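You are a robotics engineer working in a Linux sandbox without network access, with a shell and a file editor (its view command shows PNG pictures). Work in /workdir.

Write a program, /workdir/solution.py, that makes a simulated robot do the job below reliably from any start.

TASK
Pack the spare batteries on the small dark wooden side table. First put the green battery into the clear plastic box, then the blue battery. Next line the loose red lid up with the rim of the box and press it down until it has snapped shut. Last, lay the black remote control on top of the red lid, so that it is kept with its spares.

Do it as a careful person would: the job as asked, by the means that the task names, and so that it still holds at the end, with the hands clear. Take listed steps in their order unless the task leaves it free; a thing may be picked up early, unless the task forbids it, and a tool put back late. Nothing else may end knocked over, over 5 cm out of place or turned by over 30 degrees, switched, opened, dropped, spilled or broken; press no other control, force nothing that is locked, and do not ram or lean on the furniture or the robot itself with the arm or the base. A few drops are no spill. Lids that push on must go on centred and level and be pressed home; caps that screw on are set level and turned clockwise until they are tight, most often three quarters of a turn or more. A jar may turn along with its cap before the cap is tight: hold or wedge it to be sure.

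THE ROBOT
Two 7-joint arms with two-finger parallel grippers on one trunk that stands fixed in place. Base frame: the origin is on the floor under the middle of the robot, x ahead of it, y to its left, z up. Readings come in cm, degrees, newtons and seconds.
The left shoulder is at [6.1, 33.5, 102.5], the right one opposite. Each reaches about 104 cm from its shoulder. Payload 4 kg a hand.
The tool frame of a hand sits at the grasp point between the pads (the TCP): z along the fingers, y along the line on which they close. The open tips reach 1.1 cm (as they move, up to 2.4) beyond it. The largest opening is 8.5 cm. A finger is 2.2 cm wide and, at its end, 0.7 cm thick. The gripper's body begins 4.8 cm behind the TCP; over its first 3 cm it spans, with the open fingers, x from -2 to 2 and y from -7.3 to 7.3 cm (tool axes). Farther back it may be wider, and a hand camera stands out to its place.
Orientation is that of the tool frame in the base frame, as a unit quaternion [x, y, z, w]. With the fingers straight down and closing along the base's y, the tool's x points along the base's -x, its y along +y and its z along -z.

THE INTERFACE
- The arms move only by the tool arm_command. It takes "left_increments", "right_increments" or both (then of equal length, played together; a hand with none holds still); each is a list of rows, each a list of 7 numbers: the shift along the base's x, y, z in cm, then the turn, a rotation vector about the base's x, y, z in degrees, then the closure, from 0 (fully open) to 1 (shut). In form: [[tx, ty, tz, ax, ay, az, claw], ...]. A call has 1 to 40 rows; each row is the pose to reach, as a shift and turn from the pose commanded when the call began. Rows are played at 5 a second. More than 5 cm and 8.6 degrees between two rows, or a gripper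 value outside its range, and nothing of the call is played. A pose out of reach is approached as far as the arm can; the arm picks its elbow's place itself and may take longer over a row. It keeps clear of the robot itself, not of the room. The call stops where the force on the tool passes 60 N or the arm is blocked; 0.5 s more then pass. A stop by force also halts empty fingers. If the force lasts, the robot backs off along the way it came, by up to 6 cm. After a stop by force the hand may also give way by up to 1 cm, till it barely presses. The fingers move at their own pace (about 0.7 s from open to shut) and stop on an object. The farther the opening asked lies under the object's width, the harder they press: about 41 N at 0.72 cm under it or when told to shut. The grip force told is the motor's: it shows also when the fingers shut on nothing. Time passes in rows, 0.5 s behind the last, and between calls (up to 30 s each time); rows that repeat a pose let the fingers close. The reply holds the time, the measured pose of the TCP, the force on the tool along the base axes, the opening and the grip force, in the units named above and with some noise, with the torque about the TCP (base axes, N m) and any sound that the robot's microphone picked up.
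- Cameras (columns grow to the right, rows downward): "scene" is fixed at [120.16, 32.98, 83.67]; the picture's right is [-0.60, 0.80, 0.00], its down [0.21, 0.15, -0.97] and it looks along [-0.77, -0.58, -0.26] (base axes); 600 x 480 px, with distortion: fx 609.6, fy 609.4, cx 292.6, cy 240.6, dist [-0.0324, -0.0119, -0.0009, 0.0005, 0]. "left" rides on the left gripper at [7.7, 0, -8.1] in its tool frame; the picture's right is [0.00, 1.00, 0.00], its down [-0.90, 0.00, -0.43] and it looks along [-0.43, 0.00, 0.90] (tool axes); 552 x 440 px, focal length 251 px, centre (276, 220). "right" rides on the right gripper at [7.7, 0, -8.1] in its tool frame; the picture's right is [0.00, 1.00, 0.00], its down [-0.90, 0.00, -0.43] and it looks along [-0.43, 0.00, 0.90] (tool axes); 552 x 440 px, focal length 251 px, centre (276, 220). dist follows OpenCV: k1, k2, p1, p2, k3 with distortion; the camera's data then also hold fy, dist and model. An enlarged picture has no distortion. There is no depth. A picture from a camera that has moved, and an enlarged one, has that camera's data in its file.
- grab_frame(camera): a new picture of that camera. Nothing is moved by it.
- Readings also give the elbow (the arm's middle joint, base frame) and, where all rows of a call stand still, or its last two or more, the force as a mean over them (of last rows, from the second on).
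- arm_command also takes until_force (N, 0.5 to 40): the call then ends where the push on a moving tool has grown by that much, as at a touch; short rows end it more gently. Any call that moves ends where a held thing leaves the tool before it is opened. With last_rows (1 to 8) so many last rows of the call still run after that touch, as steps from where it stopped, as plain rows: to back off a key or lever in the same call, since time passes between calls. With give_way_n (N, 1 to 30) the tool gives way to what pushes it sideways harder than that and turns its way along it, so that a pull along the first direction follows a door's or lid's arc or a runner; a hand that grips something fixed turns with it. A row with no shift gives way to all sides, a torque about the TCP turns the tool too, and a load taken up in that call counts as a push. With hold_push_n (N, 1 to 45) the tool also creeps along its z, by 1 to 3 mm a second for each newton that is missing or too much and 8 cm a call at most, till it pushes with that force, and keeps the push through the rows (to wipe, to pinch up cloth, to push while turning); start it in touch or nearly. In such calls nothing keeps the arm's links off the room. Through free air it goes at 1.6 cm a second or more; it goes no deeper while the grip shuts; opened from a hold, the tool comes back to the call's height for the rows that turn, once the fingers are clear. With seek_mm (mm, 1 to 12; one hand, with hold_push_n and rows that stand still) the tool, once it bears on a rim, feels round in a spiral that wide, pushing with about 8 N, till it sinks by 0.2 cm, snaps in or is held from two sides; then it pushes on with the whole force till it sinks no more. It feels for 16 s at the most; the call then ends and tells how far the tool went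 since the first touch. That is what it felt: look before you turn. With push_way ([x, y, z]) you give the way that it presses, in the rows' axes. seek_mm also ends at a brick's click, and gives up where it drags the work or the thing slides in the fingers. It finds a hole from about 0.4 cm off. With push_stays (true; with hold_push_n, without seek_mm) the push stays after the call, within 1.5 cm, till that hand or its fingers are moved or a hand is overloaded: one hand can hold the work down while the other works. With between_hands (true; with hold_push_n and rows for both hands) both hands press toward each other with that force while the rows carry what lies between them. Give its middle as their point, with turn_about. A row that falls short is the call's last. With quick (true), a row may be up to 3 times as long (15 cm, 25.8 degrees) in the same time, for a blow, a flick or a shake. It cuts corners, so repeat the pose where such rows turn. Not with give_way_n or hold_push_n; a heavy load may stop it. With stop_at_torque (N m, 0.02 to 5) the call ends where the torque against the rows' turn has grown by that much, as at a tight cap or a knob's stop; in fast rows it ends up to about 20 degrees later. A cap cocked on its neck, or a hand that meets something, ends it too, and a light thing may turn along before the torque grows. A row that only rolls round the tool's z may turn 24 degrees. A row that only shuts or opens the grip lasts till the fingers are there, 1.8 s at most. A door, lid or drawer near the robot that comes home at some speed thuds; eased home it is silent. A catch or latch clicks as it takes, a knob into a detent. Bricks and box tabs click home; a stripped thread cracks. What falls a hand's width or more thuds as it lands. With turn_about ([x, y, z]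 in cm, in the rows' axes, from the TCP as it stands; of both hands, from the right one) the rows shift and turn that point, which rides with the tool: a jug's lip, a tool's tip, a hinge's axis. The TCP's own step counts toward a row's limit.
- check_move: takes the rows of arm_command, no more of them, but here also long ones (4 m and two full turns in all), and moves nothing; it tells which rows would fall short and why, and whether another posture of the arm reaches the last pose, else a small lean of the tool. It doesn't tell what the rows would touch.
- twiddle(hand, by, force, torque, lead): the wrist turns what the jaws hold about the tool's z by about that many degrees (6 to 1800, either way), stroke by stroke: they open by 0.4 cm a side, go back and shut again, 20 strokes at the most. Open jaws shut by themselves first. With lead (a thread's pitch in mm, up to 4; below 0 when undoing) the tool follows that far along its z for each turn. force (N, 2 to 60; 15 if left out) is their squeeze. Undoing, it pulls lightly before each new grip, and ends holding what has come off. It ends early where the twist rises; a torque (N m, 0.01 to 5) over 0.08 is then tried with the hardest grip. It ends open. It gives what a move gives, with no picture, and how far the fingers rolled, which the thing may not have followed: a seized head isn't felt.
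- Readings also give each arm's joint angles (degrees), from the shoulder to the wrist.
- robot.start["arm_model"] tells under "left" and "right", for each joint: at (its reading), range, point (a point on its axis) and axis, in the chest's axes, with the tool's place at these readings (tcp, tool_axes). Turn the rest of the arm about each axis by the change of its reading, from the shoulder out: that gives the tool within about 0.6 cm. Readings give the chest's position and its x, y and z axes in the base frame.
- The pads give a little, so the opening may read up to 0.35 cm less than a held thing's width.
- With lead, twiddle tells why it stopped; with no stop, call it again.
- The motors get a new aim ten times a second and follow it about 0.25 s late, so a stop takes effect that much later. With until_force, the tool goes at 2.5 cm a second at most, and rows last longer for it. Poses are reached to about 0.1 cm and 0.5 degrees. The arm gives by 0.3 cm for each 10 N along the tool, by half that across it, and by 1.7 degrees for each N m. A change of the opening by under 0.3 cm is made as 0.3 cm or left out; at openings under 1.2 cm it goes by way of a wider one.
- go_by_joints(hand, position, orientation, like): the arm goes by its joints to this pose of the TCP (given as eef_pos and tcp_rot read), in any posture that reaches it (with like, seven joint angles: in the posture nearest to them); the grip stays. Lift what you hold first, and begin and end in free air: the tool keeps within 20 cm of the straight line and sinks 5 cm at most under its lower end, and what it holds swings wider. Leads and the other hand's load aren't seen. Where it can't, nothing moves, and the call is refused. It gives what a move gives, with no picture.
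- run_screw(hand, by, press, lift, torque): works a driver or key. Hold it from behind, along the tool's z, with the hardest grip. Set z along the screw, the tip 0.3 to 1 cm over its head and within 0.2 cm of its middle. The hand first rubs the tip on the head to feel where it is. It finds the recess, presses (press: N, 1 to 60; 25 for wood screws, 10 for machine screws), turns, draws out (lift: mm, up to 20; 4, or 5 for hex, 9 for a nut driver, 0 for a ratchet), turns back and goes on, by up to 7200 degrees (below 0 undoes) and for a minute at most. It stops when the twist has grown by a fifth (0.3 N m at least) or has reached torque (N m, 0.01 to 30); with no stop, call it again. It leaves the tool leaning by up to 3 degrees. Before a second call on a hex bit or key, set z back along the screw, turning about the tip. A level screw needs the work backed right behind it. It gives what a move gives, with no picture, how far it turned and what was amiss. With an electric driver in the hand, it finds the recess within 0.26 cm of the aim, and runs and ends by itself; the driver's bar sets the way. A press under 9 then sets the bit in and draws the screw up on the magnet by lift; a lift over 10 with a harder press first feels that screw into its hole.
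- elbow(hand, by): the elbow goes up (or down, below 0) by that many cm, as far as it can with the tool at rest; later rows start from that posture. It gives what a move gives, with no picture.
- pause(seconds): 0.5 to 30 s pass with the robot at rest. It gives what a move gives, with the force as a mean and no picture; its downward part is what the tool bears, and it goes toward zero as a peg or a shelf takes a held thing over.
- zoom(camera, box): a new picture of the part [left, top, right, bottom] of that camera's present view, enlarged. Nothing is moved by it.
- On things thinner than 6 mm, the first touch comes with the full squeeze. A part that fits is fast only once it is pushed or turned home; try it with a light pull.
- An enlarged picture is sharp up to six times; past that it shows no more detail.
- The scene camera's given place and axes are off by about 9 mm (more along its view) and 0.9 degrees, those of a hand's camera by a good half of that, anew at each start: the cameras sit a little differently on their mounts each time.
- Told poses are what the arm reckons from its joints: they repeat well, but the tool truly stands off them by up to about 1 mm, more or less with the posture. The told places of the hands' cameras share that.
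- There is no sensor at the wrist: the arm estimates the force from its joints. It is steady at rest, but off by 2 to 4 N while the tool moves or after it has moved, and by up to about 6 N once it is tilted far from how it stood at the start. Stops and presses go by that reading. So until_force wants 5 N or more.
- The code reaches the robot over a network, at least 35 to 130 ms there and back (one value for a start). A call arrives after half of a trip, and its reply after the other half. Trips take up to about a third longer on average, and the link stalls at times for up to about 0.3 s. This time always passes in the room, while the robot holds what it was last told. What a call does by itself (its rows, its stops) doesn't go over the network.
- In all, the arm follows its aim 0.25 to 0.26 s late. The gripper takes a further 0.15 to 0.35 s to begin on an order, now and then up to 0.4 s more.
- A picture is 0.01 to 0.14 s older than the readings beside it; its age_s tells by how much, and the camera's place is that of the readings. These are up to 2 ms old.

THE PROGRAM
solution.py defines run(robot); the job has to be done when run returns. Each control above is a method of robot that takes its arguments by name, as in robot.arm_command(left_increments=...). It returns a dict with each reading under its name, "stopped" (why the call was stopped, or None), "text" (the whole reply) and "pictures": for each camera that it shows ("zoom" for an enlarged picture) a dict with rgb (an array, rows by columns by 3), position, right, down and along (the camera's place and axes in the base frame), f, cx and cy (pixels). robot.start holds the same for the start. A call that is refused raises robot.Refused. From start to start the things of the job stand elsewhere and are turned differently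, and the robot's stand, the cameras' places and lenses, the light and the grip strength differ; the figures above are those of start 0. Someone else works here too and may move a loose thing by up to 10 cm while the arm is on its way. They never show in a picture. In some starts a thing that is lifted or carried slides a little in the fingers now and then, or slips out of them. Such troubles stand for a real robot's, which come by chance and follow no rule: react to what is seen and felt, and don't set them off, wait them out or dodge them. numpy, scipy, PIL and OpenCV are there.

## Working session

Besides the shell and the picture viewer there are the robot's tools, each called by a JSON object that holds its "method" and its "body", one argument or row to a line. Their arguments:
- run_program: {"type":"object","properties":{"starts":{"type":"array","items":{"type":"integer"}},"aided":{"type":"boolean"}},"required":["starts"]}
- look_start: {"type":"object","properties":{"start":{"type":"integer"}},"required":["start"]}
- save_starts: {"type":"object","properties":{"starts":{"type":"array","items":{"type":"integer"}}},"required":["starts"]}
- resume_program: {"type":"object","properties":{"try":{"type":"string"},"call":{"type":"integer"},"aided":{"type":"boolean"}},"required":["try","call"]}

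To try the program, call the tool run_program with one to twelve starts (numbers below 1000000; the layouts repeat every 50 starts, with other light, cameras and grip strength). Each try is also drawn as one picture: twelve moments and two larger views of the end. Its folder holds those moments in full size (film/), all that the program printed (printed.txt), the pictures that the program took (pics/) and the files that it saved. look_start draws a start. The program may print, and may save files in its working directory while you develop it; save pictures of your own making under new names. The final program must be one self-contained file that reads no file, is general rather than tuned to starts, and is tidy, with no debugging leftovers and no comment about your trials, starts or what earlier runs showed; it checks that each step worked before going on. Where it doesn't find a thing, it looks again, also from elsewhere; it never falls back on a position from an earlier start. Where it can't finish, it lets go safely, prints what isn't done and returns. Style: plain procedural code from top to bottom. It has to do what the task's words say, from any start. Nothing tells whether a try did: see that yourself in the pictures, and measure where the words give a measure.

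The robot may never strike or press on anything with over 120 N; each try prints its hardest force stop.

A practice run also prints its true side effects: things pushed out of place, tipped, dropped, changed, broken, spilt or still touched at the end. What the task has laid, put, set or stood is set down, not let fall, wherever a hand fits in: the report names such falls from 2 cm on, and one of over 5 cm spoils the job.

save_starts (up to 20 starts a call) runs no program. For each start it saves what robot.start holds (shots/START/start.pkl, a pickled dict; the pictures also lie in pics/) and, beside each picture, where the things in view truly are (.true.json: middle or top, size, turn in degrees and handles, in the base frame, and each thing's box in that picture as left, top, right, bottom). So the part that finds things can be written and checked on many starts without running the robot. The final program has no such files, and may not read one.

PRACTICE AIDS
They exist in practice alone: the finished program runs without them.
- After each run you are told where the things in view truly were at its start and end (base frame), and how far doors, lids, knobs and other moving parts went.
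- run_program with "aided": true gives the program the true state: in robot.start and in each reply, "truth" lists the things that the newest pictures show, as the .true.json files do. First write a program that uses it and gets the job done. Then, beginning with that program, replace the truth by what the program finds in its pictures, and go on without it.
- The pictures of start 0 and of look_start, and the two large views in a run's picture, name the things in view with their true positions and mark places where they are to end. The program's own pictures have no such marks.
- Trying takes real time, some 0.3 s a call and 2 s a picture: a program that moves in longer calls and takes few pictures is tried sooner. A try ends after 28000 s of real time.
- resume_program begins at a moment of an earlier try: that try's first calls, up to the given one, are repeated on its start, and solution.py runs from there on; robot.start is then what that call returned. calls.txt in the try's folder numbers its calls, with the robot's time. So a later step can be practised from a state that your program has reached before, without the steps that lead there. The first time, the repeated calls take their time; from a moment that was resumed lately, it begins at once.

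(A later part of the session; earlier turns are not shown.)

View /workdir/pics/b.png

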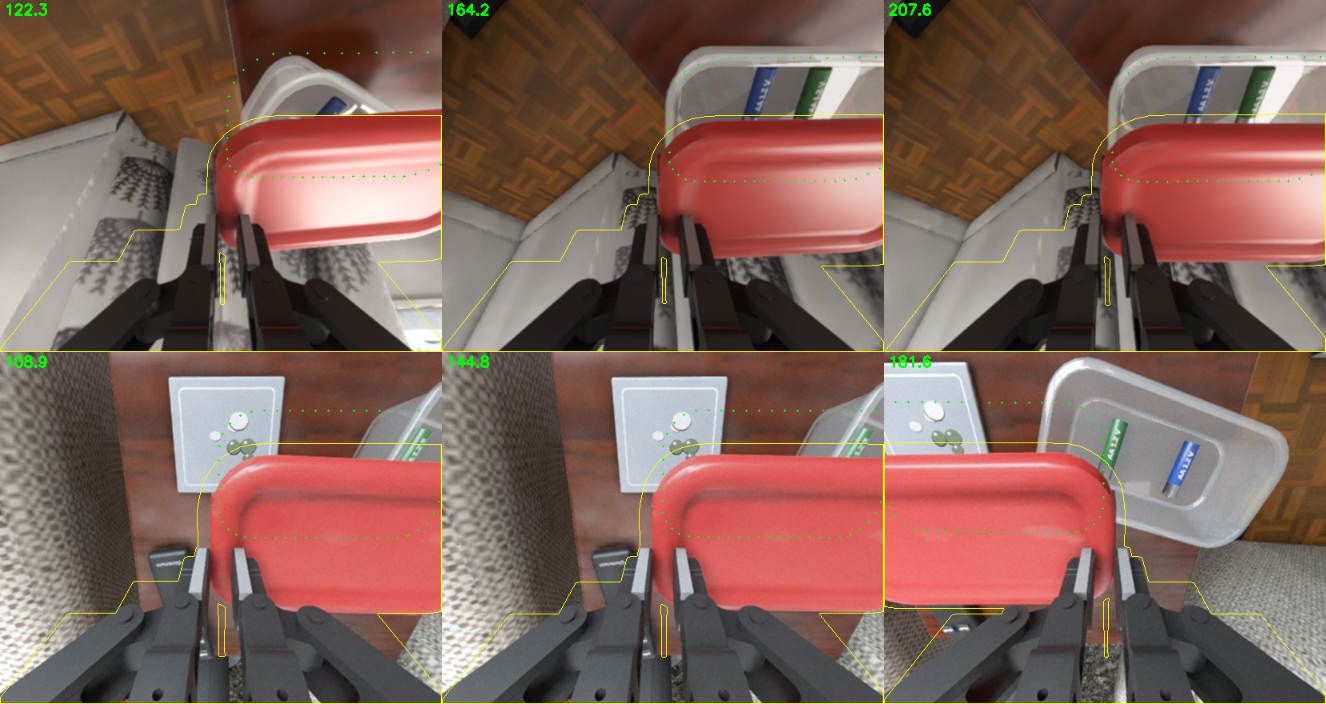

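```bash
cd /workdir && cat src/a_head.py src/b_geom.py src/c_vision.py
```

```text
"""Pack two batteries into a clear box, snap its lid shut and lay the remote control on top.

The right arm does the job, guided by its hand camera. Units: cm, degrees, newtons.
"""
from itertools import combinations, cycle, product
from types import SimpleNamespace

import cv2
import numpy as np
from scipy.optimize import least_squares
from scipy.spatial.transform import Rotation

UP = np.array([0.0, 0.0, 1.0])

# The things, as rounded slabs. A thing's x axis is its long one and its position is the middle of its top.
# outline: length, width and corner radius of what the camera follows; depths: how far under the top that
# outline runs on the sides turned away from the camera and on those that face it; contrast: that of a clear edge.
SHAPES = {
    "green": dict(outline=(3.8, 1.45, 0.2), depths=(0.7, 0.7), contrast=0.5, size=(5.0, 1.4, 1.4)),
    "blue": dict(outline=(3.8, 1.45, 0.2), depths=(0.7, 0.7), contrast=0.5, size=(5.0, 1.4, 1.4)),
    "remote": dict(outline=(16.85, 4.65, 0.75), depths=(0.44, 1.33), contrast=0.3, size=(17.0, 4.8, 1.8)),
    "lid": dict(outline=(16.95, 9.77, 3.0), depths=(0.18, 1.76), contrast=0.5, size=(17.6, 9.8, 2.7)),
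    "box": dict(outline=(15.78, 8.58, 2.4), depths=(0.21, 0.35), contrast=0.08, size=(16.4, 9.2, 6.1)),
}
BATTERIES = ("green", "blue")
TITLES = {"green": "green battery", "blue": "blue battery", "remote": "remote", "lid": "lid", "box": "box"}
BOX_FLOOR = 0.3                            # above the table
LID_RECESS = 0.42                          # the lid's middle lies this far under its top
LID_SEATED = 0.8                           # the top of a seated lid, above the rim of the box
PINCH = np.array([-7.9, 0.0, -LID_RECESS])  # the finger tips astride the raised border at an end, in the lid's frame
SKIRT_EDGE = np.array([0.0, -4.65, -1.71])  # the lower edge of a long side of the lid

# The right arm and its hand.
SHOULDER = np.array([6.0, -33.0, 102.5])
UPPER_ARM, FOREARM, HAND, WRIST_REACH = 42.07, 31.44, 30.95, 72.0
WIDEST = 8.53
CAMERA, SIGHT = np.array([7.7, 0.0, -8.1]), np.array([-0.43, 0.0, 0.903])
HAND_BLOCKS = [((-3.8, 3.8), (-3.8, 3.8), (-25, -9)), ((-5.8, 9.5), (-1.4, 1.4), (-12, -8.5)),
               ((-3.8, 7.8), (-4.7, 4.7), (-16.5, -14))]
LEFT_HAND_PARKED = np.array([38.0, 30.0, 93.0])

WORK_AREA = np.array([66.0, -11.0, 47.0])  # where the camera starts looking for the things
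TRAVEL_HEIGHT = 12.4                       # of the TCP above the table
TRIES = 6


class Unfinished(Exception):
    """The job can't be carried on."""


# ---------------------------------------------------------------- geometry

def turn(yaw, pitch=0.0, roll=0.0):
    return Rotation.from_euler("ZYX", [yaw, pitch, roll], degrees=True).as_matrix()


def tool_axes(angles):
    """The tool frame for (yaw, pitch, roll); all zero is fingers down, camera toward the robot."""
    return turn(*angles) * [-1, 1, -1]


def yaw_of(axes):
    return np.degrees(np.arctan2(axes[1, 0], axes[0, 0]))


def tilt_of(axes):
    return np.degrees(np.arccos(min(1.0, axes[2, 2])))


def unit(v):
    return v / np.linalg.norm(v, axis=-1, keepdims=True)


def outline(length, width, radius, gap):
    """Points, about `gap` apart, and outward normals of a rounded rectangle."""
    a, b = length / 2 - radius, width / 2 - radius
    spread = lambda span: (np.arange(n := max(1, round(span / gap))) + 0.5) / n
    quarter = [(a, b * t, 0) for t in spread(b)] + [(a * t, b, 90) for t in spread(a)]
    quarter += [(a, b, 90 * t) for t in spread(radius * np.pi / 2)]
    x, y, angle = np.array(quarter).T
    normals = np.c_[np.cos(np.radians(angle)), np.sin(np.radians(angle)), 0 * x]
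    points = np.c_[x, y, 0 * x] + radius * normals
    mirrors = [(1, 1, 1), (-1, 1, 1), (-1, -1, 1), (1, -1, 1)]
    return np.vstack([points * m for m in mirrors]), np.vstack([normals * m for m in mirrors])


def tip_length(opening):
    """How far the finger tips reach beyond the TCP."""
    return np.sqrt(5.715 ** 2 - (opening / 2 - 0.49) ** 2) - 3.29


def finger_blocks(opening):
    """Both fingers with their links, as (x, y, z) ranges in the tool frame."""
    h, e = opening / 2, tip_length(opening)
    half = [((-1.1, 1.1), (h, h + 0.7), (e - 3.75, e)),
            ((-0.75, 0.75), (h, h + 1.4), (e - 4.2, e - 0.6)),
            ((-1.9, 1.9), (h - 0.3, h + 3.0), (e - 5.7, e - 4.1)),
            ((-1.9, 1.9), (h, (h + 10.0) / 2), (-6.0, e - 5.7)),
            ((-2.0, 2.0), (0.0, 7.0), (-9.0, -6.0)),
            ((-2.0, 2.0), (0.0, 4.2), (-6.0, -4.8))]
    return half + [(x, (-y[1], -y[0]), z) for x, y, z in half]


# ---------------------------------------------------------------- vision

def project(view, points):
    """Pixel columns and rows of points in the base frame."""
    local = (points - view.origin) @ view.axes
    return view.centre + view.f * local[..., :2] / np.maximum(local[..., 2:], 0.1)


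def sample(view, picture, points):
    """The values of one of a view's pictures at a 2D array of points; zero outside."""
    return cv2.remap(picture, project(view, points).astype(np.float32), None, cv2.INTER_LINEAR)


def hide(view, corners):
    """Mark what lies behind a convex body as not seen."""
    hull = cv2.convexHull(np.clip(project(view, corners), -9000, 9000).astype(np.int32))
    cv2.fillConvexPoly(view.seen, hull, 0.0)
    cv2.polylines(view.seen, [hull], True, 0.0, 9)


def make_view(picture, tcp, axes, opening):
    """A picture with its camera, a mask of what the fingers leave free, and a channel for each thing."""
    camera = Rotation.from_matrix(np.array([picture["right"], picture["down"], picture["along"]]).T)
    rgb = cv2.GaussianBlur(picture["rgb"].astype(np.float32), (0, 0), 0.6)
    view = SimpleNamespace(origin=np.array(picture["position"], float), axes=camera.as_matrix(), f=picture["f"],
                           centre=np.array([picture["cx"], picture["cy"]]) - 0.5, rgb=picture["rgb"],
                           seen=np.ones(rgb.shape[:2], np.float32))
    for block in finger_blocks(opening):
        hide(view, tcp + np.array(list(product(*block))) @ axes.T)
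    r, g, b = cv2.split(rgb)
    level = rgb.max(axis=2)
    view.channel = {
        "green": np.clip((g - np.maximum(r, b)) / (level + 30) / 0.25, -0.2, 1),
        "blue": np.clip((b - np.maximum(r, g)) / (level + 30) / 0.3, 0, 1),
        "lid": np.clip((r - g - np.maximum(g - b, 0) - 35) / 75, -0.2, 1),
        "remote": -np.log(r + 20) - 2 * np.maximum(r - g, -15) / (level + 20),
        "box": np.log(rgb.min(axis=2) + 20),
    }
    return view


def remount(view, mount):
    """Correct a view's camera by a shift and a turn, both in its own axes."""
    view.origin = view.origin + view.axes @ mount[:3]
    view.axes = view.axes @ Rotation.from_rotvec(mount[3:], degrees=True).as_matrix()
    return view


def calibrate(views):
    """How the camera really sits on the hand, from features of the room that are shared between views."""
    found = []
    for view in views:
        grey = cv2.createCLAHE(2.0, (6, 6)).apply(cv2.cvtColor(view.rgb, cv2.COLOR_RGB2GRAY))
        sift = cv2.SIFT_create(3000, contrastThreshold=0.02, enable_precise_upscale=True)
        keys, marks = sift.detectAndCompute(grey, view.seen.astype(np.uint8))
        rays = np.c_[(np.array([key.pt for key in keys]) - view.centre) / view.f, np.ones(len(keys))]
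        found.append((rays, np.sqrt(marks / marks.sum(axis=1, keepdims=True))))
    pairs = []
    for i, j in combinations(range(len(views)), 2):
        unlike = 1 - found[i][1] @ found[j][1].T
        best, two = unlike.argmin(axis=1), np.partition(unlike, 1, axis=1)
        good = (unlike.argmin(axis=0)[best] == np.arange(len(best))) & (two[:, 0] < 0.64 * two[:, 1])
        pairs.append(np.c_[np.tile([i, j], (good.sum(), 1)), found[i][0][good], found[j][0][best[good]]])
    pairs = np.vstack(pairs)
    first, second = pairs[:, :2].astype(int).T
    all_axes, all_origins = np.array([v.axes for v in views]), np.array([v.origin for v in views])

    def meet(mount):
        axes = all_axes @ Rotation.from_rotvec(mount[3:], degrees=True).as_matrix()
        origins = all_origins + all_axes @ mount[:3]
        u = np.einsum("nij,nj->ni", axes[first], pairs[:, 2:5])
        v = np.einsum("nij,nj->ni", axes[second], pairs[:, 5:8])
        base, across = origins[second] - origins[first], np.cross(u, v)
        s, t = ((np.cross(base, w) * across).sum(axis=1) / (across ** 2).sum(axis=1) for w in (v, u))
        miss = (base * unit(across)).sum(axis=1) / np.hypot(s, t) * views[0].f
        return miss, (np.minimum(s, t) > 12) & (s < 200)

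    mount = np.zeros(6)
    for gate in (12.0, 4.0, 1.2):
        miss, ahead = meet(mount)
        good = ahead & (abs(miss) < gate)
        mount = least_squares(lambda m: np.r_[meet(m)[0][good], 0.6 * m], mount, loss="soft_l1", f_scale=gate / 4).x
    return mount


def plan_view(views, name, middle, span, cell):
    """A thing's channel on a level square of cells round `middle`, averaged over the views that see it."""
    steps = np.arange(-span, span, cell)
    points = middle + np.stack(np.meshgrid(steps, steps, [0.0]), axis=-1)[:, :, 0]
    total, count = 0.0, 0.0
    for view in views:
        value, seen = sample(view, view.channel[name], points), sample(view, view.seen, points)
        if name in ("box", "remote"):
            around = cv2.GaussianBlur(value, (0, 0), (0.6 if name == "box" else 1.2) / cell)
            value, seen = np.clip((value - around) / 0.1, -1, 1), cv2.erode(seen, np.ones((5, 5)))
        total, count = total + value * seen, count + seen
    return points, total / np.maximum(count, (len(views) + 1) / 2)


def search(views, name, middle, span, cell=0.25):
    """The few places and yaws within `span` of `middle`, and level with it, that fit a thing's outline best."""
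    length, width, radius = SHAPES[name]["outline"]
    sunk = np.mean(SHAPES[name]["depths"]) * UP
    points, values = plan_view(views, name, middle - sunk, span + length / 2 + 2, cell)
    steps = np.arange(-(n := int((np.hypot(length, width) / 2 + 1.5) / cell)), n + 1) * cell
    grid = np.stack(np.meshgrid(steps, steps), axis=-1)
    yaws, scores = range(0, 180, 4 if length > 6 else 10), []
    for yaw in yaws:
        beyond = abs(grid @ turn(yaw)[:2, :2]) - [length / 2 - radius, width / 2 - radius]
        outside = np.linalg.norm(np.maximum(beyond, 0), axis=2) + np.minimum(beyond.max(axis=2), 0) - radius
        weight = np.where(beyond[..., 0] > beyond[..., 1], 2.0, 1.0)
        band = lambda low, high: (part := weight * (low < outside) * (outside < high)) / part.sum()
        pattern = band(-0.22, 0.22) if name == "box" else band(-1.2, 0.0) - band(0.3, 1.2)
        scores.append(cv2.filter2D(values, -1, pattern.astype(np.float32)))
    score = np.max(scores, axis=0) * (np.linalg.norm(points + sunk - middle, axis=2) < span)
    peaks = np.argwhere((score == cv2.dilate(score, np.ones((7, 7)))) & (score > max(0.2, 0.75 * score.max())))
    peaks = sorted(map(tuple, peaks), key=lambda peak: -score[peak])[:4]
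    return [(points[peak] + sunk, yaws[np.argmax([s[peak] for s in scores])]) for peak in peaks]


def edges(view, name, position, axes, reach):
    """Look across a thing's outline for its edge (for the box: the bright line of its rim).

    Gives the outline's points in the thing's frame, for each the plane through the camera and the edge
    found, and how clear that edge is.
    """
    shape = SHAPES[name]
    points, normals = outline(*shape["outline"], 0.3)
    if name == "lid":
        clear_of_tabs = abs(points[:, 1]) > 2.7
        points, normals = points[clear_of_tabs], normals[clear_of_tabs]
    facing = (((view.origin - position) @ axes - points) * normals).sum(axis=1) > 0
    points = points - np.outer(np.take(shape["depths"], facing), UP)
    spots, outward = position + points @ axes.T, normals @ axes.T
    along = np.cross(axes[:, 2], outward)
    steps = np.arange(-reach - 0.6, reach + 0.61, 0.04)
    lines = spots[:, None] + steps[:, None] * outward[:, None]
    profile = np.mean([sample(view, view.channel[name], lines + d * along[:, None]) for d in (-0.1, 0, 0.1)], axis=0)
    x = np.linspace(-0.6, 0.6, 31)
    if name == "box":
        kernel = (1 - (x / 0.22) ** 2) * np.exp(-0.5 * (x / 0.22) ** 2)
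        kernel -= kernel.mean()
    else:
        kernel = -x * np.exp(-0.5 * (x / 0.09) ** 2)
    kernel /= kernel[kernel > 0].sum() * shape["contrast"]
    response = cv2.filter2D(profile, -1, kernel[None].astype(np.float32))[:, 15:-15]
    steps, rows = steps[15:-15], np.arange(len(points))
    peak = (response * (1 - 0.4 * (steps / reach) ** 2))[:, 1:-1].argmax(axis=1) + 1
    before, clarity, after = (response[rows, peak + d] for d in (-1, 0, 1))
    offset = steps[peak] + 0.02 * np.clip((after - before) / np.maximum(2 * clarity - before - after, 1e-6), -1, 1)
    planes = unit(np.cross(spots + offset[:, None] * outward - view.origin, along))
    seen = sample(view, view.seen, lines[:, 8:-8]).min(axis=1) > 0.99
    return points[seen], planes[seen], np.clip(clarity[seen], 0, 1)


def fit(views, name, position, axes, height_play, tilt_play):
    """Move a thing's outline onto its edges in the views. `match` is the share of the outline that agrees."""
    change = np.zeros(6)
    stiffness = 0.1 / np.array([5, 5, height_play, tilt_play, tilt_play, 30])
    moved = lambda c: (position + c[:3], Rotation.from_rotvec(c[3:], degrees=True).as_matrix() @ axes)
    for reach in (2.0, 1.4, 1.0, 0.6, 0.3, 0.3)[0 if tilt_play > 5 else 2:]:
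        found = [edges(view, name, *moved(change), reach) for view in views]
        points, planes, weights = (np.concatenate(part) for part in zip(*found))
        origins = np.concatenate([np.tile(view.origin, (len(f[0]), 1)) for view, f in zip(views, found)])

        def misses(c):
            at, turned = moved(c)
            return ((at + points @ turned.T - origins) * planes).sum(axis=1)

        for _ in range(4):
            trust = weights / np.sqrt(1 + (misses(change) / (reach / 3)) ** 2)
            change = least_squares(lambda c: np.r_[misses(c) * trust, c * stiffness], change).x
    agree = (abs(misses(change)) < 0.15) & (weights > 0.4)
    whole = len(views) * len(outline(*SHAPES[name]["outline"], 0.3)[0])
    thing = SimpleNamespace(name=name, match=agree.sum() / max(len(agree), 0.35 * whole))
    thing.position, thing.axes = moved(change)
    return thing


def locate(views, name, middle, span, height_play=0.05, tilt_play=0.05, expected=None):
    """A thing within `span` of `middle` and at about that height, or None. Its `expected` axes are tried, too."""
    guesses = [(position, turn(yaw)) for position, yaw in search(views, name, middle, span)]
    guesses += [] if expected is None else [(middle, expected)]
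    fits = [fit(views, name, *guess, height_play, tilt_play) for guess in guesses]
    thing = max(fits, key=lambda one: one.match, default=None)
    if thing is None or thing.match < (0.42 if name in BATTERIES else 0.55):
        return None
    if name in BATTERIES:
        # The outline is that of the coloured sleeve; the bare metal end lies to the brighter side.
        ends = np.array([[(side * x, y, -0.5) for x in (2.2, 2.5, 2.8) for y in (-0.3, 0, 0.3)] for side in (1, -1)])
        ends = thing.position + ends @ thing.axes.T
        lead = sum(np.subtract(*sample(view, view.channel["box"], ends).mean(axis=1))
                   * sample(view, view.seen, ends).min() for view in views)
        thing.position = thing.position + 0.62 * np.sign(lead) * thing.axes[:, 0]
    return thing
```

```bash
cd /workdir && cat src/d_motion.py src/e_plan.py
```

```text
# ---------------------------------------------------------------- the arm

def note(job, reply):
    """Keep the readings of a reply."""
    job.reply, job.width = reply, reply["right_width"]
    job.tcp, job.axes = np.array(reply["right_eef_pos"]), Rotation.from_quat(reply["right_tcp_rot"]).as_matrix()
    return reply


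def wrist_of(position, axes):
    """The way from the shoulder to the wrist."""
    return position - HAND * axes[:, 2] - SHOULDER


def posture(position, axes):
    """The joint angles, elbow up, that bring the tool to a pose; None if it is out of reach."""
    wrist = wrist_of(position, axes)
    span = np.linalg.norm(wrist)
    if not 30 < span < WRIST_REACH:
        return None
    elbow = np.arccos((span ** 2 - UPPER_ARM ** 2 - FOREARM ** 2) / (2 * UPPER_ARM * FOREARM))
    lift = np.arccos(wrist[2] / span) - np.arctan2(FOREARM * np.sin(elbow), UPPER_ARM + FOREARM * np.cos(elbow))
    swing, lift, elbow = np.degrees([np.arctan2(wrist[1], wrist[0]), lift, elbow])
    a, b, c = Rotation.from_matrix(turn(swing, lift + elbow).T @ axes * [-1, -1, 1]).as_euler("ZYZ", degrees=True)
    return np.array([swing, lift, 0.0, elbow, -a, b, -c])


def strain(position, axes):
    """A cost that grows as a pose nears the limits of the arm and is infinite beyond them."""
    joints = posture(position, axes)
    if joints is None or abs(joints[4]) > 90 or not 2 < joints[5] < 110 or abs(joints[6]) > 155:
        return np.inf
    return (max(0, 32 - joints[3]) + max(0, 20 - joints[5]) + max(0, abs(joints[6]) - 140)) / 10


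def as_key(position, axes, joints):
    """A pose as x, y, z, yaw, pitch and roll, with the yaw counted on as far as the wrist has rolled."""
    angles = Rotation.from_matrix(axes * [-1, 1, -1]).as_euler("ZYX", degrees=True)
    near = 180 + np.degrees(np.arctan2(*(position - SHOULDER)[1::-1])) + joints[4] / 2 + joints[6]
    angles[0] += 360 * round((near - angles[0]) / 360)
    return np.r_[position, angles]


def present_key(job):
    return as_key(job.tcp, job.axes, job.reply["right_joint angles"])


def target_key(job, position, axes):
    joints = posture(position, axes)
    return as_key(position, axes, job.reply["right_joint angles"] if joints is None else joints)


def within_reach(key):
    """A key, drawn in toward the shoulder if the arm would have to stretch too far for it."""
    wrist = wrist_of(key[:3], tool_axes(key[3:]))
    excess = max(0.0, np.linalg.norm(wrist) - WRIST_REACH - 0.6)
    return key - np.r_[excess * unit(wrist[:2]), 0, 0, 0, 0]


def closure(job):
    return float(np.clip(1 - job.opening / WIDEST, 0, 1))


def follow(job, keys, step=3.5, turn_step=8.0, **options):
    """Move the tool along straight lines through keys. True if the call was stopped on the way."""
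    path = [present_key(job)]
    for key in keys:
        way = key - path[-1]
        count = int(np.ceil(max(np.linalg.norm(way[:3]) / step, np.linalg.norm(way[3:]) / turn_step, 1)))
        path += map(within_reach, np.linspace(path[-1], key, count + 1)[1:])
    while len(path) > 1:
        start, rows = path[0], []
        while len(path) > 1 and len(rows) < 40 and abs(path[1][3] - start[3]) < 140:
            path.pop(0)
            swing = Rotation.from_matrix(turn(*path[0][3:]) @ turn(*start[3:]).T).as_rotvec(degrees=True)
            rows.append([*(path[0] - start)[:3].tolist(), *swing.tolist(), closure(job)])
        if note(job, job.robot.arm_command(right_increments=rows, **options))["stopped"]:
            return True
    return False


def move(job, position, axes=None, **options):
    return follow(job, [target_key(job, position, job.axes if axes is None else axes)], **options)


def settle(job, position, axes):
    """Move to a pose nearby and take out what is left of the error, above all in height."""
    for _ in range(TRIES):
        move(job, position, axes, step=1.0)
        if all(abs(job.tcp - position) < [0.12, 0.12, 0.045]):
            break


def set_fingers(job, opening):
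    job.opening = opening
    note(job, job.robot.arm_command(right_increments=[[0, 0, 0, 0, 0, 0, closure(job)]]))


def arc(job, start, end):
    """Keys between two others that carry the held thing in a bow toward the table's middle, away from its edges."""
    first, last = (key[:3] + tool_axes(key[3:]) @ job.held.position for key in (start, end))
    bow = (job.middle - (first + last) / 2) * [1, 1, 0] * min(0.5, np.linalg.norm(last - first) / 40)
    keys = []
    for share in (0.25, 0.5, 0.75):
        angles = (start + share * (end - start))[3:]
        place = first + share * (last - first) + 4 * share * (1 - share) * bow
        keys.append(np.r_[place - tool_axes(angles) @ job.held.position, angles])
    return keys


def travel(job, position, axes):
    """Go to a pose, over the top of everything on the table unless it is close by, and come to rest there."""
    start, end = present_key(job), target_key(job, position, axes)
    keys = []
    if np.linalg.norm((end - start)[:2]) > 2.5 or np.linalg.norm((end - start)[3:]) > 15:
        up, over = (np.r_[key[:2], max(key[2], job.table + TRAVEL_HEIGHT - 0.1), key[3:]] for key in (start, end))
        keys = [up] * int(up[2] > start[2]) + (arc(job, up, over) if job.held else []) + [over] * int(over[2] > end[2])
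    follow(job, keys + [end] * 3, step=2.2 if job.held else 3.5, turn_step=7.0 if job.held else 8.0)


def lower(job, depth, step=0.15):
    """Go straight down, by `depth` at most, until the tool touches something. True if it did."""
    return move(job, job.tcp - depth * UP, step=step, until_force=5.5)


def holds(job):
    """Whether the thing that was taken is still between the fingers."""
    if job.held and job.width < (job.opening + job.held.width) / 2:
        job.things[job.held.name].position = held_pose(job)[0] * [1, 1, 0] + lying_top(job, job.held.name) * UP
        job.held = None
    return job.held is not None


def held_pose(job):
    return job.tcp + job.axes @ job.held.position, job.axes @ job.held.axes


def lying_top(job, name):
    """The height of a thing's top when it stands on the table."""
    return job.table + SHAPES[name]["size"][2]


def let_go(job, play):
    """Open the fingers by `play`, if they still hold anything, and raise the hand clear."""
    if holds(job):
        thing = job.things[job.held.name]
        thing.position, thing.axes = held_pose(job)
        opening, job.held = job.held.width + play, None
        set_fingers(job, opening)
    rise(job)


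def rise(job):
    move(job, np.r_[job.tcp[:2], max(job.tcp[2] + 1, job.table + TRAVEL_HEIGHT)], step=1.5)


# ---------------------------------------------------------------- choosing poses

def obstacles(job, but=()):
    """Points on the sides of the things, and on the inner wall of the box."""
    points = []
    for name, thing in job.things.items():
        if name in but:
            continue
        length, width, height = SHAPES[name]["size"]
        radius = SHAPES[name]["outline"][2]
        rings = [(0.0, depth) for depth in np.arange(0, height, 1.6)]
        if name == "box":
            rings += [(1.2, 0.0), (1.7, 3.0), (2.2, 5.2)]
        elif name in BATTERIES:
            rings += [(1.0, 0.7)]
        for shrink, depth in rings:
            ring = outline(length - shrink, width - shrink, max(0.1, radius - shrink / 3), 0.7)[0]
            points.append(thing.position + (ring - depth * UP) @ thing.axes.T)
    return np.vstack(points)


def clearance(points, position, axes, blocks):
    """The least distance between points and blocks, which are given as ranges in the frame at a pose."""
    blocks = np.array(blocks)
    beyond = abs(((points - position) @ axes)[:, None] - blocks.mean(axis=2)) - np.ptp(blocks, axis=2) / 2
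    return (np.linalg.norm(np.maximum(beyond, 0), axis=2) + np.minimum(beyond.max(axis=2), 0)).min()


def crowding(points, position, axes, blocks, room=0.9):
    return 12 * max(0.0, room - clearance(points, position, axes, blocks)) ** 2


def turning(job, position, axes):
    """A small cost for turning the hand from how it stands."""
    return abs(target_key(job, position, axes) - present_key(job))[3:].sum() / 200


def cheapest(options, plan_for):
    """Options are (cost, choices); plan_for makes a plan of the choices, or None, with its further cost."""
    best = None
    for cost, choices in sorted(options, key=lambda option: option[0]):
        if best and cost >= best.cost:
            break
        plan = plan_for(*choices)
        if plan and cost + plan.cost < (best.cost if best else np.inf):
            plan.cost += cost
            best = plan
    return best


def hand_plan(job, points, position, axes, hover, opening):
    """A pose of the hand, reached from a `hover` position, with the cost of getting there; None if out of reach."""
    cost = max(strain(position, axes), strain(hover, axes))
    if cost == np.inf:
        return None
    cost += turning(job, position, axes)
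    cost += sum(crowding(points, at, axes, finger_blocks(opening) + HAND_BLOCKS) for at in (position, hover))
    return SimpleNamespace(position=position, axes=axes, hover=hover, aside=0.0, opening=opening, cost=cost)


def tip_drop(axes, opening):
    """How far the lowest corner of the finger tips lies under the TCP."""
    return abs(axes[2]) @ [1.1, opening / 2 + 0.7, tip_length(opening)]


def plan_view_pose(job, aim, distance, shift):
    """A pose from which the camera looks down on `aim`, `shift` to the side of it."""
    def plan_for(yaw, pitch):
        axes = tool_axes((yaw, pitch, 0))
        position = aim - axes @ (distance * SIGHT + CAMERA + [0, shift, 0])
        return SimpleNamespace(position=position, axes=axes, cost=strain(position, axes))

    yaw = present_key(job)[3]
    return cheapest([(abs(swing) / 40 + (20 - pitch) / 12, (yaw + swing, pitch))
                     for swing in range(-180, 180, 20) for pitch in (20, 10, 0, -10)], plan_for)


def plan_grip(job, name):
    """How to take a battery, across or by its ends, or the remote, across its middle."""
    thing, points = job.things[name], obstacles(job, but=[name])
    length, width, height = SHAPES[name]["size"]
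    battery = name in BATTERIES

    def plan_for(by_ends, yaw, skew, pitch, roll):
        span = length if by_ends else width
        opening = span + (1.4 if battery else 2.0) + abs(skew) / 40
        axes = tool_axes((yaw_of(thing.axes) + 90 * by_ends + yaw + skew, pitch, roll))
        gap = 0.15
        above = max(tip_drop(axes, opening), tip_drop(axes, span)) + gap - height / 2
        # Leaning fingers hold with the lower corners of their pads.
        aside = np.clip(pitch / 55, -0.75, 0.75) * battery
        middle = np.array([-aside, 0.0, (above + aside * axes[2, 0]) / -axes[2, 2]])
        position = thing.position - height / 2 * UP - axes @ middle
        plan = hand_plan(job, points, position, axes, position - 5.5 * axes[:, 2], opening)
        if plan:
            lying = turn(90) if by_ends else turn(0, pitch).T * [[-1], [1], [-1]]
            lying = lying * [1, -1, -1] if by_ends else lying
            plan.gap = gap + max(0.0, tip_drop(axes, span) - tip_drop(axes, opening))
            plan.held = SimpleNamespace(name=name, width=span, axes=lying, position=middle + height / 2 * lying[:, 2])
        return plan

    if battery:
        choices = product((False, True), (0, 180), (0, -10, 10, -20, 20), range(-45, 46, 5), (0, -4, 4, -8, 8))
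        choices = [c for c in choices if not (c[0] and (c[2] or abs(c[4]) > 4))]
    else:
        choices = product([False], (0, 180), [0], range(-20, 21, 5), (0, -3, 3, -6, 6))
    return cheapest([(1.5 * (c[0] != job.by_ends) * battery + (c[2] / 15) ** 2 + (c[3] / 25) ** 2 + (c[4] / 7) ** 2, c) for c in choices], plan_for)


def plan_setting_down(job, points, middle, axes, floor, play):
    """The hand's pose that rests the held thing's middle at a place, on a floor of that height."""
    held = job.held
    size = np.array(SHAPES[held.name]["size"])
    lying, offset = axes @ held.axes, axes @ (held.position - size[2] / 2 * held.axes[:, 2])
    if held.name in BATTERIES:
        drop = abs(lying[2, 0]) * size[0] / 2 + np.sqrt(1 - lying[2, 0] ** 2) * size[2] / 2
    else:
        drop = abs(lying[2]) @ size / 2
    drop = max(drop - offset[2], tip_drop(axes, held.width + play))
    position = np.r_[(middle - offset)[:2], floor + drop]
    hover = np.r_[position[:2], max(job.table + TRAVEL_HEIGHT, position[2] + 3)]
    plan = hand_plan(job, points, position, axes, hover, held.width + play)
    if plan:
        plan.cost += 3 * (position[2] + offset[2] - floor - size[2] / 2) ** 2
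        plan.cost += crowding(points, position + offset, lying, [np.c_[-size, size] / 2], room=0.6)
    return plan


def plan_into_box(job):
    """Where and how to lay the held battery on the floor of the box."""
    box, points = job.things["box"], obstacles(job, but=[job.held.name])
    points = points[np.linalg.norm(points - box.position, axis=1) < 16]

    def plan_for(x, y, yaw, pitch, roll):
        axes = tool_axes((yaw_of(box.axes) + yaw, pitch, roll))
        return plan_setting_down(job, points, box.position + box.axes @ [x, y, 0], axes, job.table + BOX_FLOOR, 0.7)

    def cost(x, y, yaw, pitch, roll):
        # Each battery goes toward a corner, to leave room for the other.
        short = np.maximum((2.0, 2.0) if job.held.width > 3 else (3.2, 0.0), abs(np.array([x, y]))) - np.abs([x, y])
        return short @ [1.5, 2.0] + (pitch / 20) ** 2 + (roll / 12) ** 2

    choices = product(np.linspace(-3.2, 3.2, 9), np.linspace(-2, 2, 7), (90, 270), range(-24, 25, 8), range(-14, 15, 7))
    return cheapest([(cost(*choice), choice) for choice in choices], plan_for)


def plan_onto_lid(job):
    """How to lay the held remote along the middle of the lid."""
    lid, points = job.things["lid"], obstacles(job, but=["remote", "lid", "box"])

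    def plan_for(yaw, skew, pitch, roll):
        axes = tool_axes((yaw_of(lid.axes) + yaw + skew, pitch, roll))
        return plan_setting_down(job, points, lid.position, axes, lid.position[2], 1.4)

    choices = product((0, 180), (0, -8, 8), range(-20, 21, 5), range(-15, 16, 3))
    plan = cheapest([((c[1] / 8) ** 2 + (c[3] / 12) ** 2, c) for c in choices], plan_for)
    if plan:
        # The remote hides the lid from the camera, so the lid is sighted from one side.
        sides = [plan.axes @ [x, y, 0] * [1, 1, 0] for x in (-2.0, 0.0) for y in (-7.0, 7.0)]
        plan.aside = min(sides, key=lambda side: 10 * strain(plan.hover + side, plan.axes)
                         + np.linalg.norm(plan.hover + side - job.middle))
    return plan


def plan_fingertips(job, spot, points, closing=None, most=25):
    """The most upright way to bring the tips of the shut fingers to a spot."""
    def plan_for(yaw, pitch, roll):
        axes = tool_axes((yaw, pitch, roll))
        position = np.r_[(spot - tip_length(0) * axes[:, 2])[:2], spot[2] + tip_drop(axes, 0)]
        return hand_plan(job, points, position, axes, np.r_[position[:2], max(position[2] + 3, lying_top(job, "box") + 4)], 0.0)

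    yaws = present_key(job)[3] + np.arange(-180, 180, 15) if closing is None else (closing + 90, closing - 90)
    leans = range(-most, most + 1, 5)
    return cheapest([((pitch / 12) ** 2 + (roll / 9) ** 2, (yaw, pitch, roll))
                     for yaw, pitch, roll in product(yaws, leans, leans)], plan_for)


def plan_press(job, along):
    lid = job.things["lid"]
    return plan_fingertips(job, lid.position + lid.axes @ [along, 0, -LID_RECESS], obstacles(job, but=["lid", "box"]))


def seating_pose(box, held, across, height, tilt):
    """The hand's pose that holds the lid over the box, tilted about the lower edge of one long side.

    `held.side` is 1 for the side at -y and -1 for the other; `across` (inward) and `height` are the
    offsets of that edge from the rim.
    """
    lid_axes, mirror = box.axes @ turn(0, 0, held.side * tilt), np.array([1, held.side, 1])
    edge = box.position + box.axes @ (mirror * [0, SKIRT_EDGE[1] + across, height])
    axes = lid_axes @ held.axes.T
    return edge - lid_axes @ (mirror * SKIRT_EDGE) - axes @ held.position, axes


def seating_path(box, held):
    """Sight the rim beside the lid; hook the low edge down outside it; push it against the rim; level out."""
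    from_camera = -np.sign(held.axes[0, 1]) * held.side
    stages = ((2.7 * from_camera, 2.0, 7), (-0.7, 1.0, 7), (-0.7, -0.28, 7), (0.2, -0.28, 7), (0.5, -0.55, 1.5))
    return [seating_pose(box, held, *stage) for stage in stages]


def turned_round(thing, yaw):
    return SimpleNamespace(name=thing.name, position=thing.position, axes=thing.axes @ turn(yaw))


def plan_pinch(job):
    """Which end of the lid to pinch, how to lean the hand, and which way round to bring the lid onto the box."""
    points = obstacles(job, but=["lid", "box"] if lid_is_over_box(job) else ["lid"])

    def plan_for(end, way_round, side, yaw, pitch):
        lid, box = turned_round(job.things["lid"], end), turned_round(job.things["box"], way_round)
        grip = tool_axes((yaw, pitch, 0))
        offset = PINCH - grip @ [-1.1 * np.sign(pitch), 0, tip_length(1.2)]
        position, axes = lid.position + lid.axes @ offset, lid.axes @ grip
        plan = hand_plan(job, points, position, axes, position + 5 * lid.axes[:, 2], 2.6)
        if plan:
            plan.held = SimpleNamespace(name="lid", width=1.2, axes=grip.T, position=-offset @ grip, side=side)
            path = seating_path(box, plan.held)
            plan.reaches_box = (worst := max(strain(*pose) for pose in path)) < np.inf
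            plan.cost += min(worst, 15)
            plan.cost += abs(target_key(job, *path[0]) - target_key(job, position, axes))[3] / 90
            # The lid is sighted beside the box, and that had better be over the table than over its edge.
            plan.cost += 4 * max(0.0, path[0][1][:2, 0] @ unit((job.middle - box.position)[:2]))
            # An end that doesn't stand on the table tips under the fingers.
            foot = lid.position + lid.axes @ (SHAPES["lid"]["size"] * np.array([-0.5, 0, -1]))
            plan.cost += 10 * np.clip(abs(foot[2] - job.table) - 0.35, 0, 0.8)
            plan.lengthwise = box.axes[:, 0]
        return plan

    choices = product((0, 180), (0, 180), (1, -1), (90, 270), range(-24, 25, 4))
    return cheapest([((choice[4] / 10) ** 2, choice) for choice in choices], plan_for)


def plan_lid_back(job):
    """How to lay the held lid flat on the table, where it lay at first."""
    def plan_for(way_round):
        axes = turn(yaw_of(job.lid_place.axes) + way_round) @ job.held.axes.T
        position = np.r_[job.lid_place.position[:2], lying_top(job, "lid")] - axes @ job.held.position
        return hand_plan(job, obstacles(job, but=["lid"]), position, axes, position + 4 * UP, 2.6)

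    return cheapest([(0.0, [0]), (0.0, [180])], plan_for)


def lid_is_over_box(job):
    return np.linalg.norm((job.things["lid"].position - job.things["box"].position)[:2]) < 6
```

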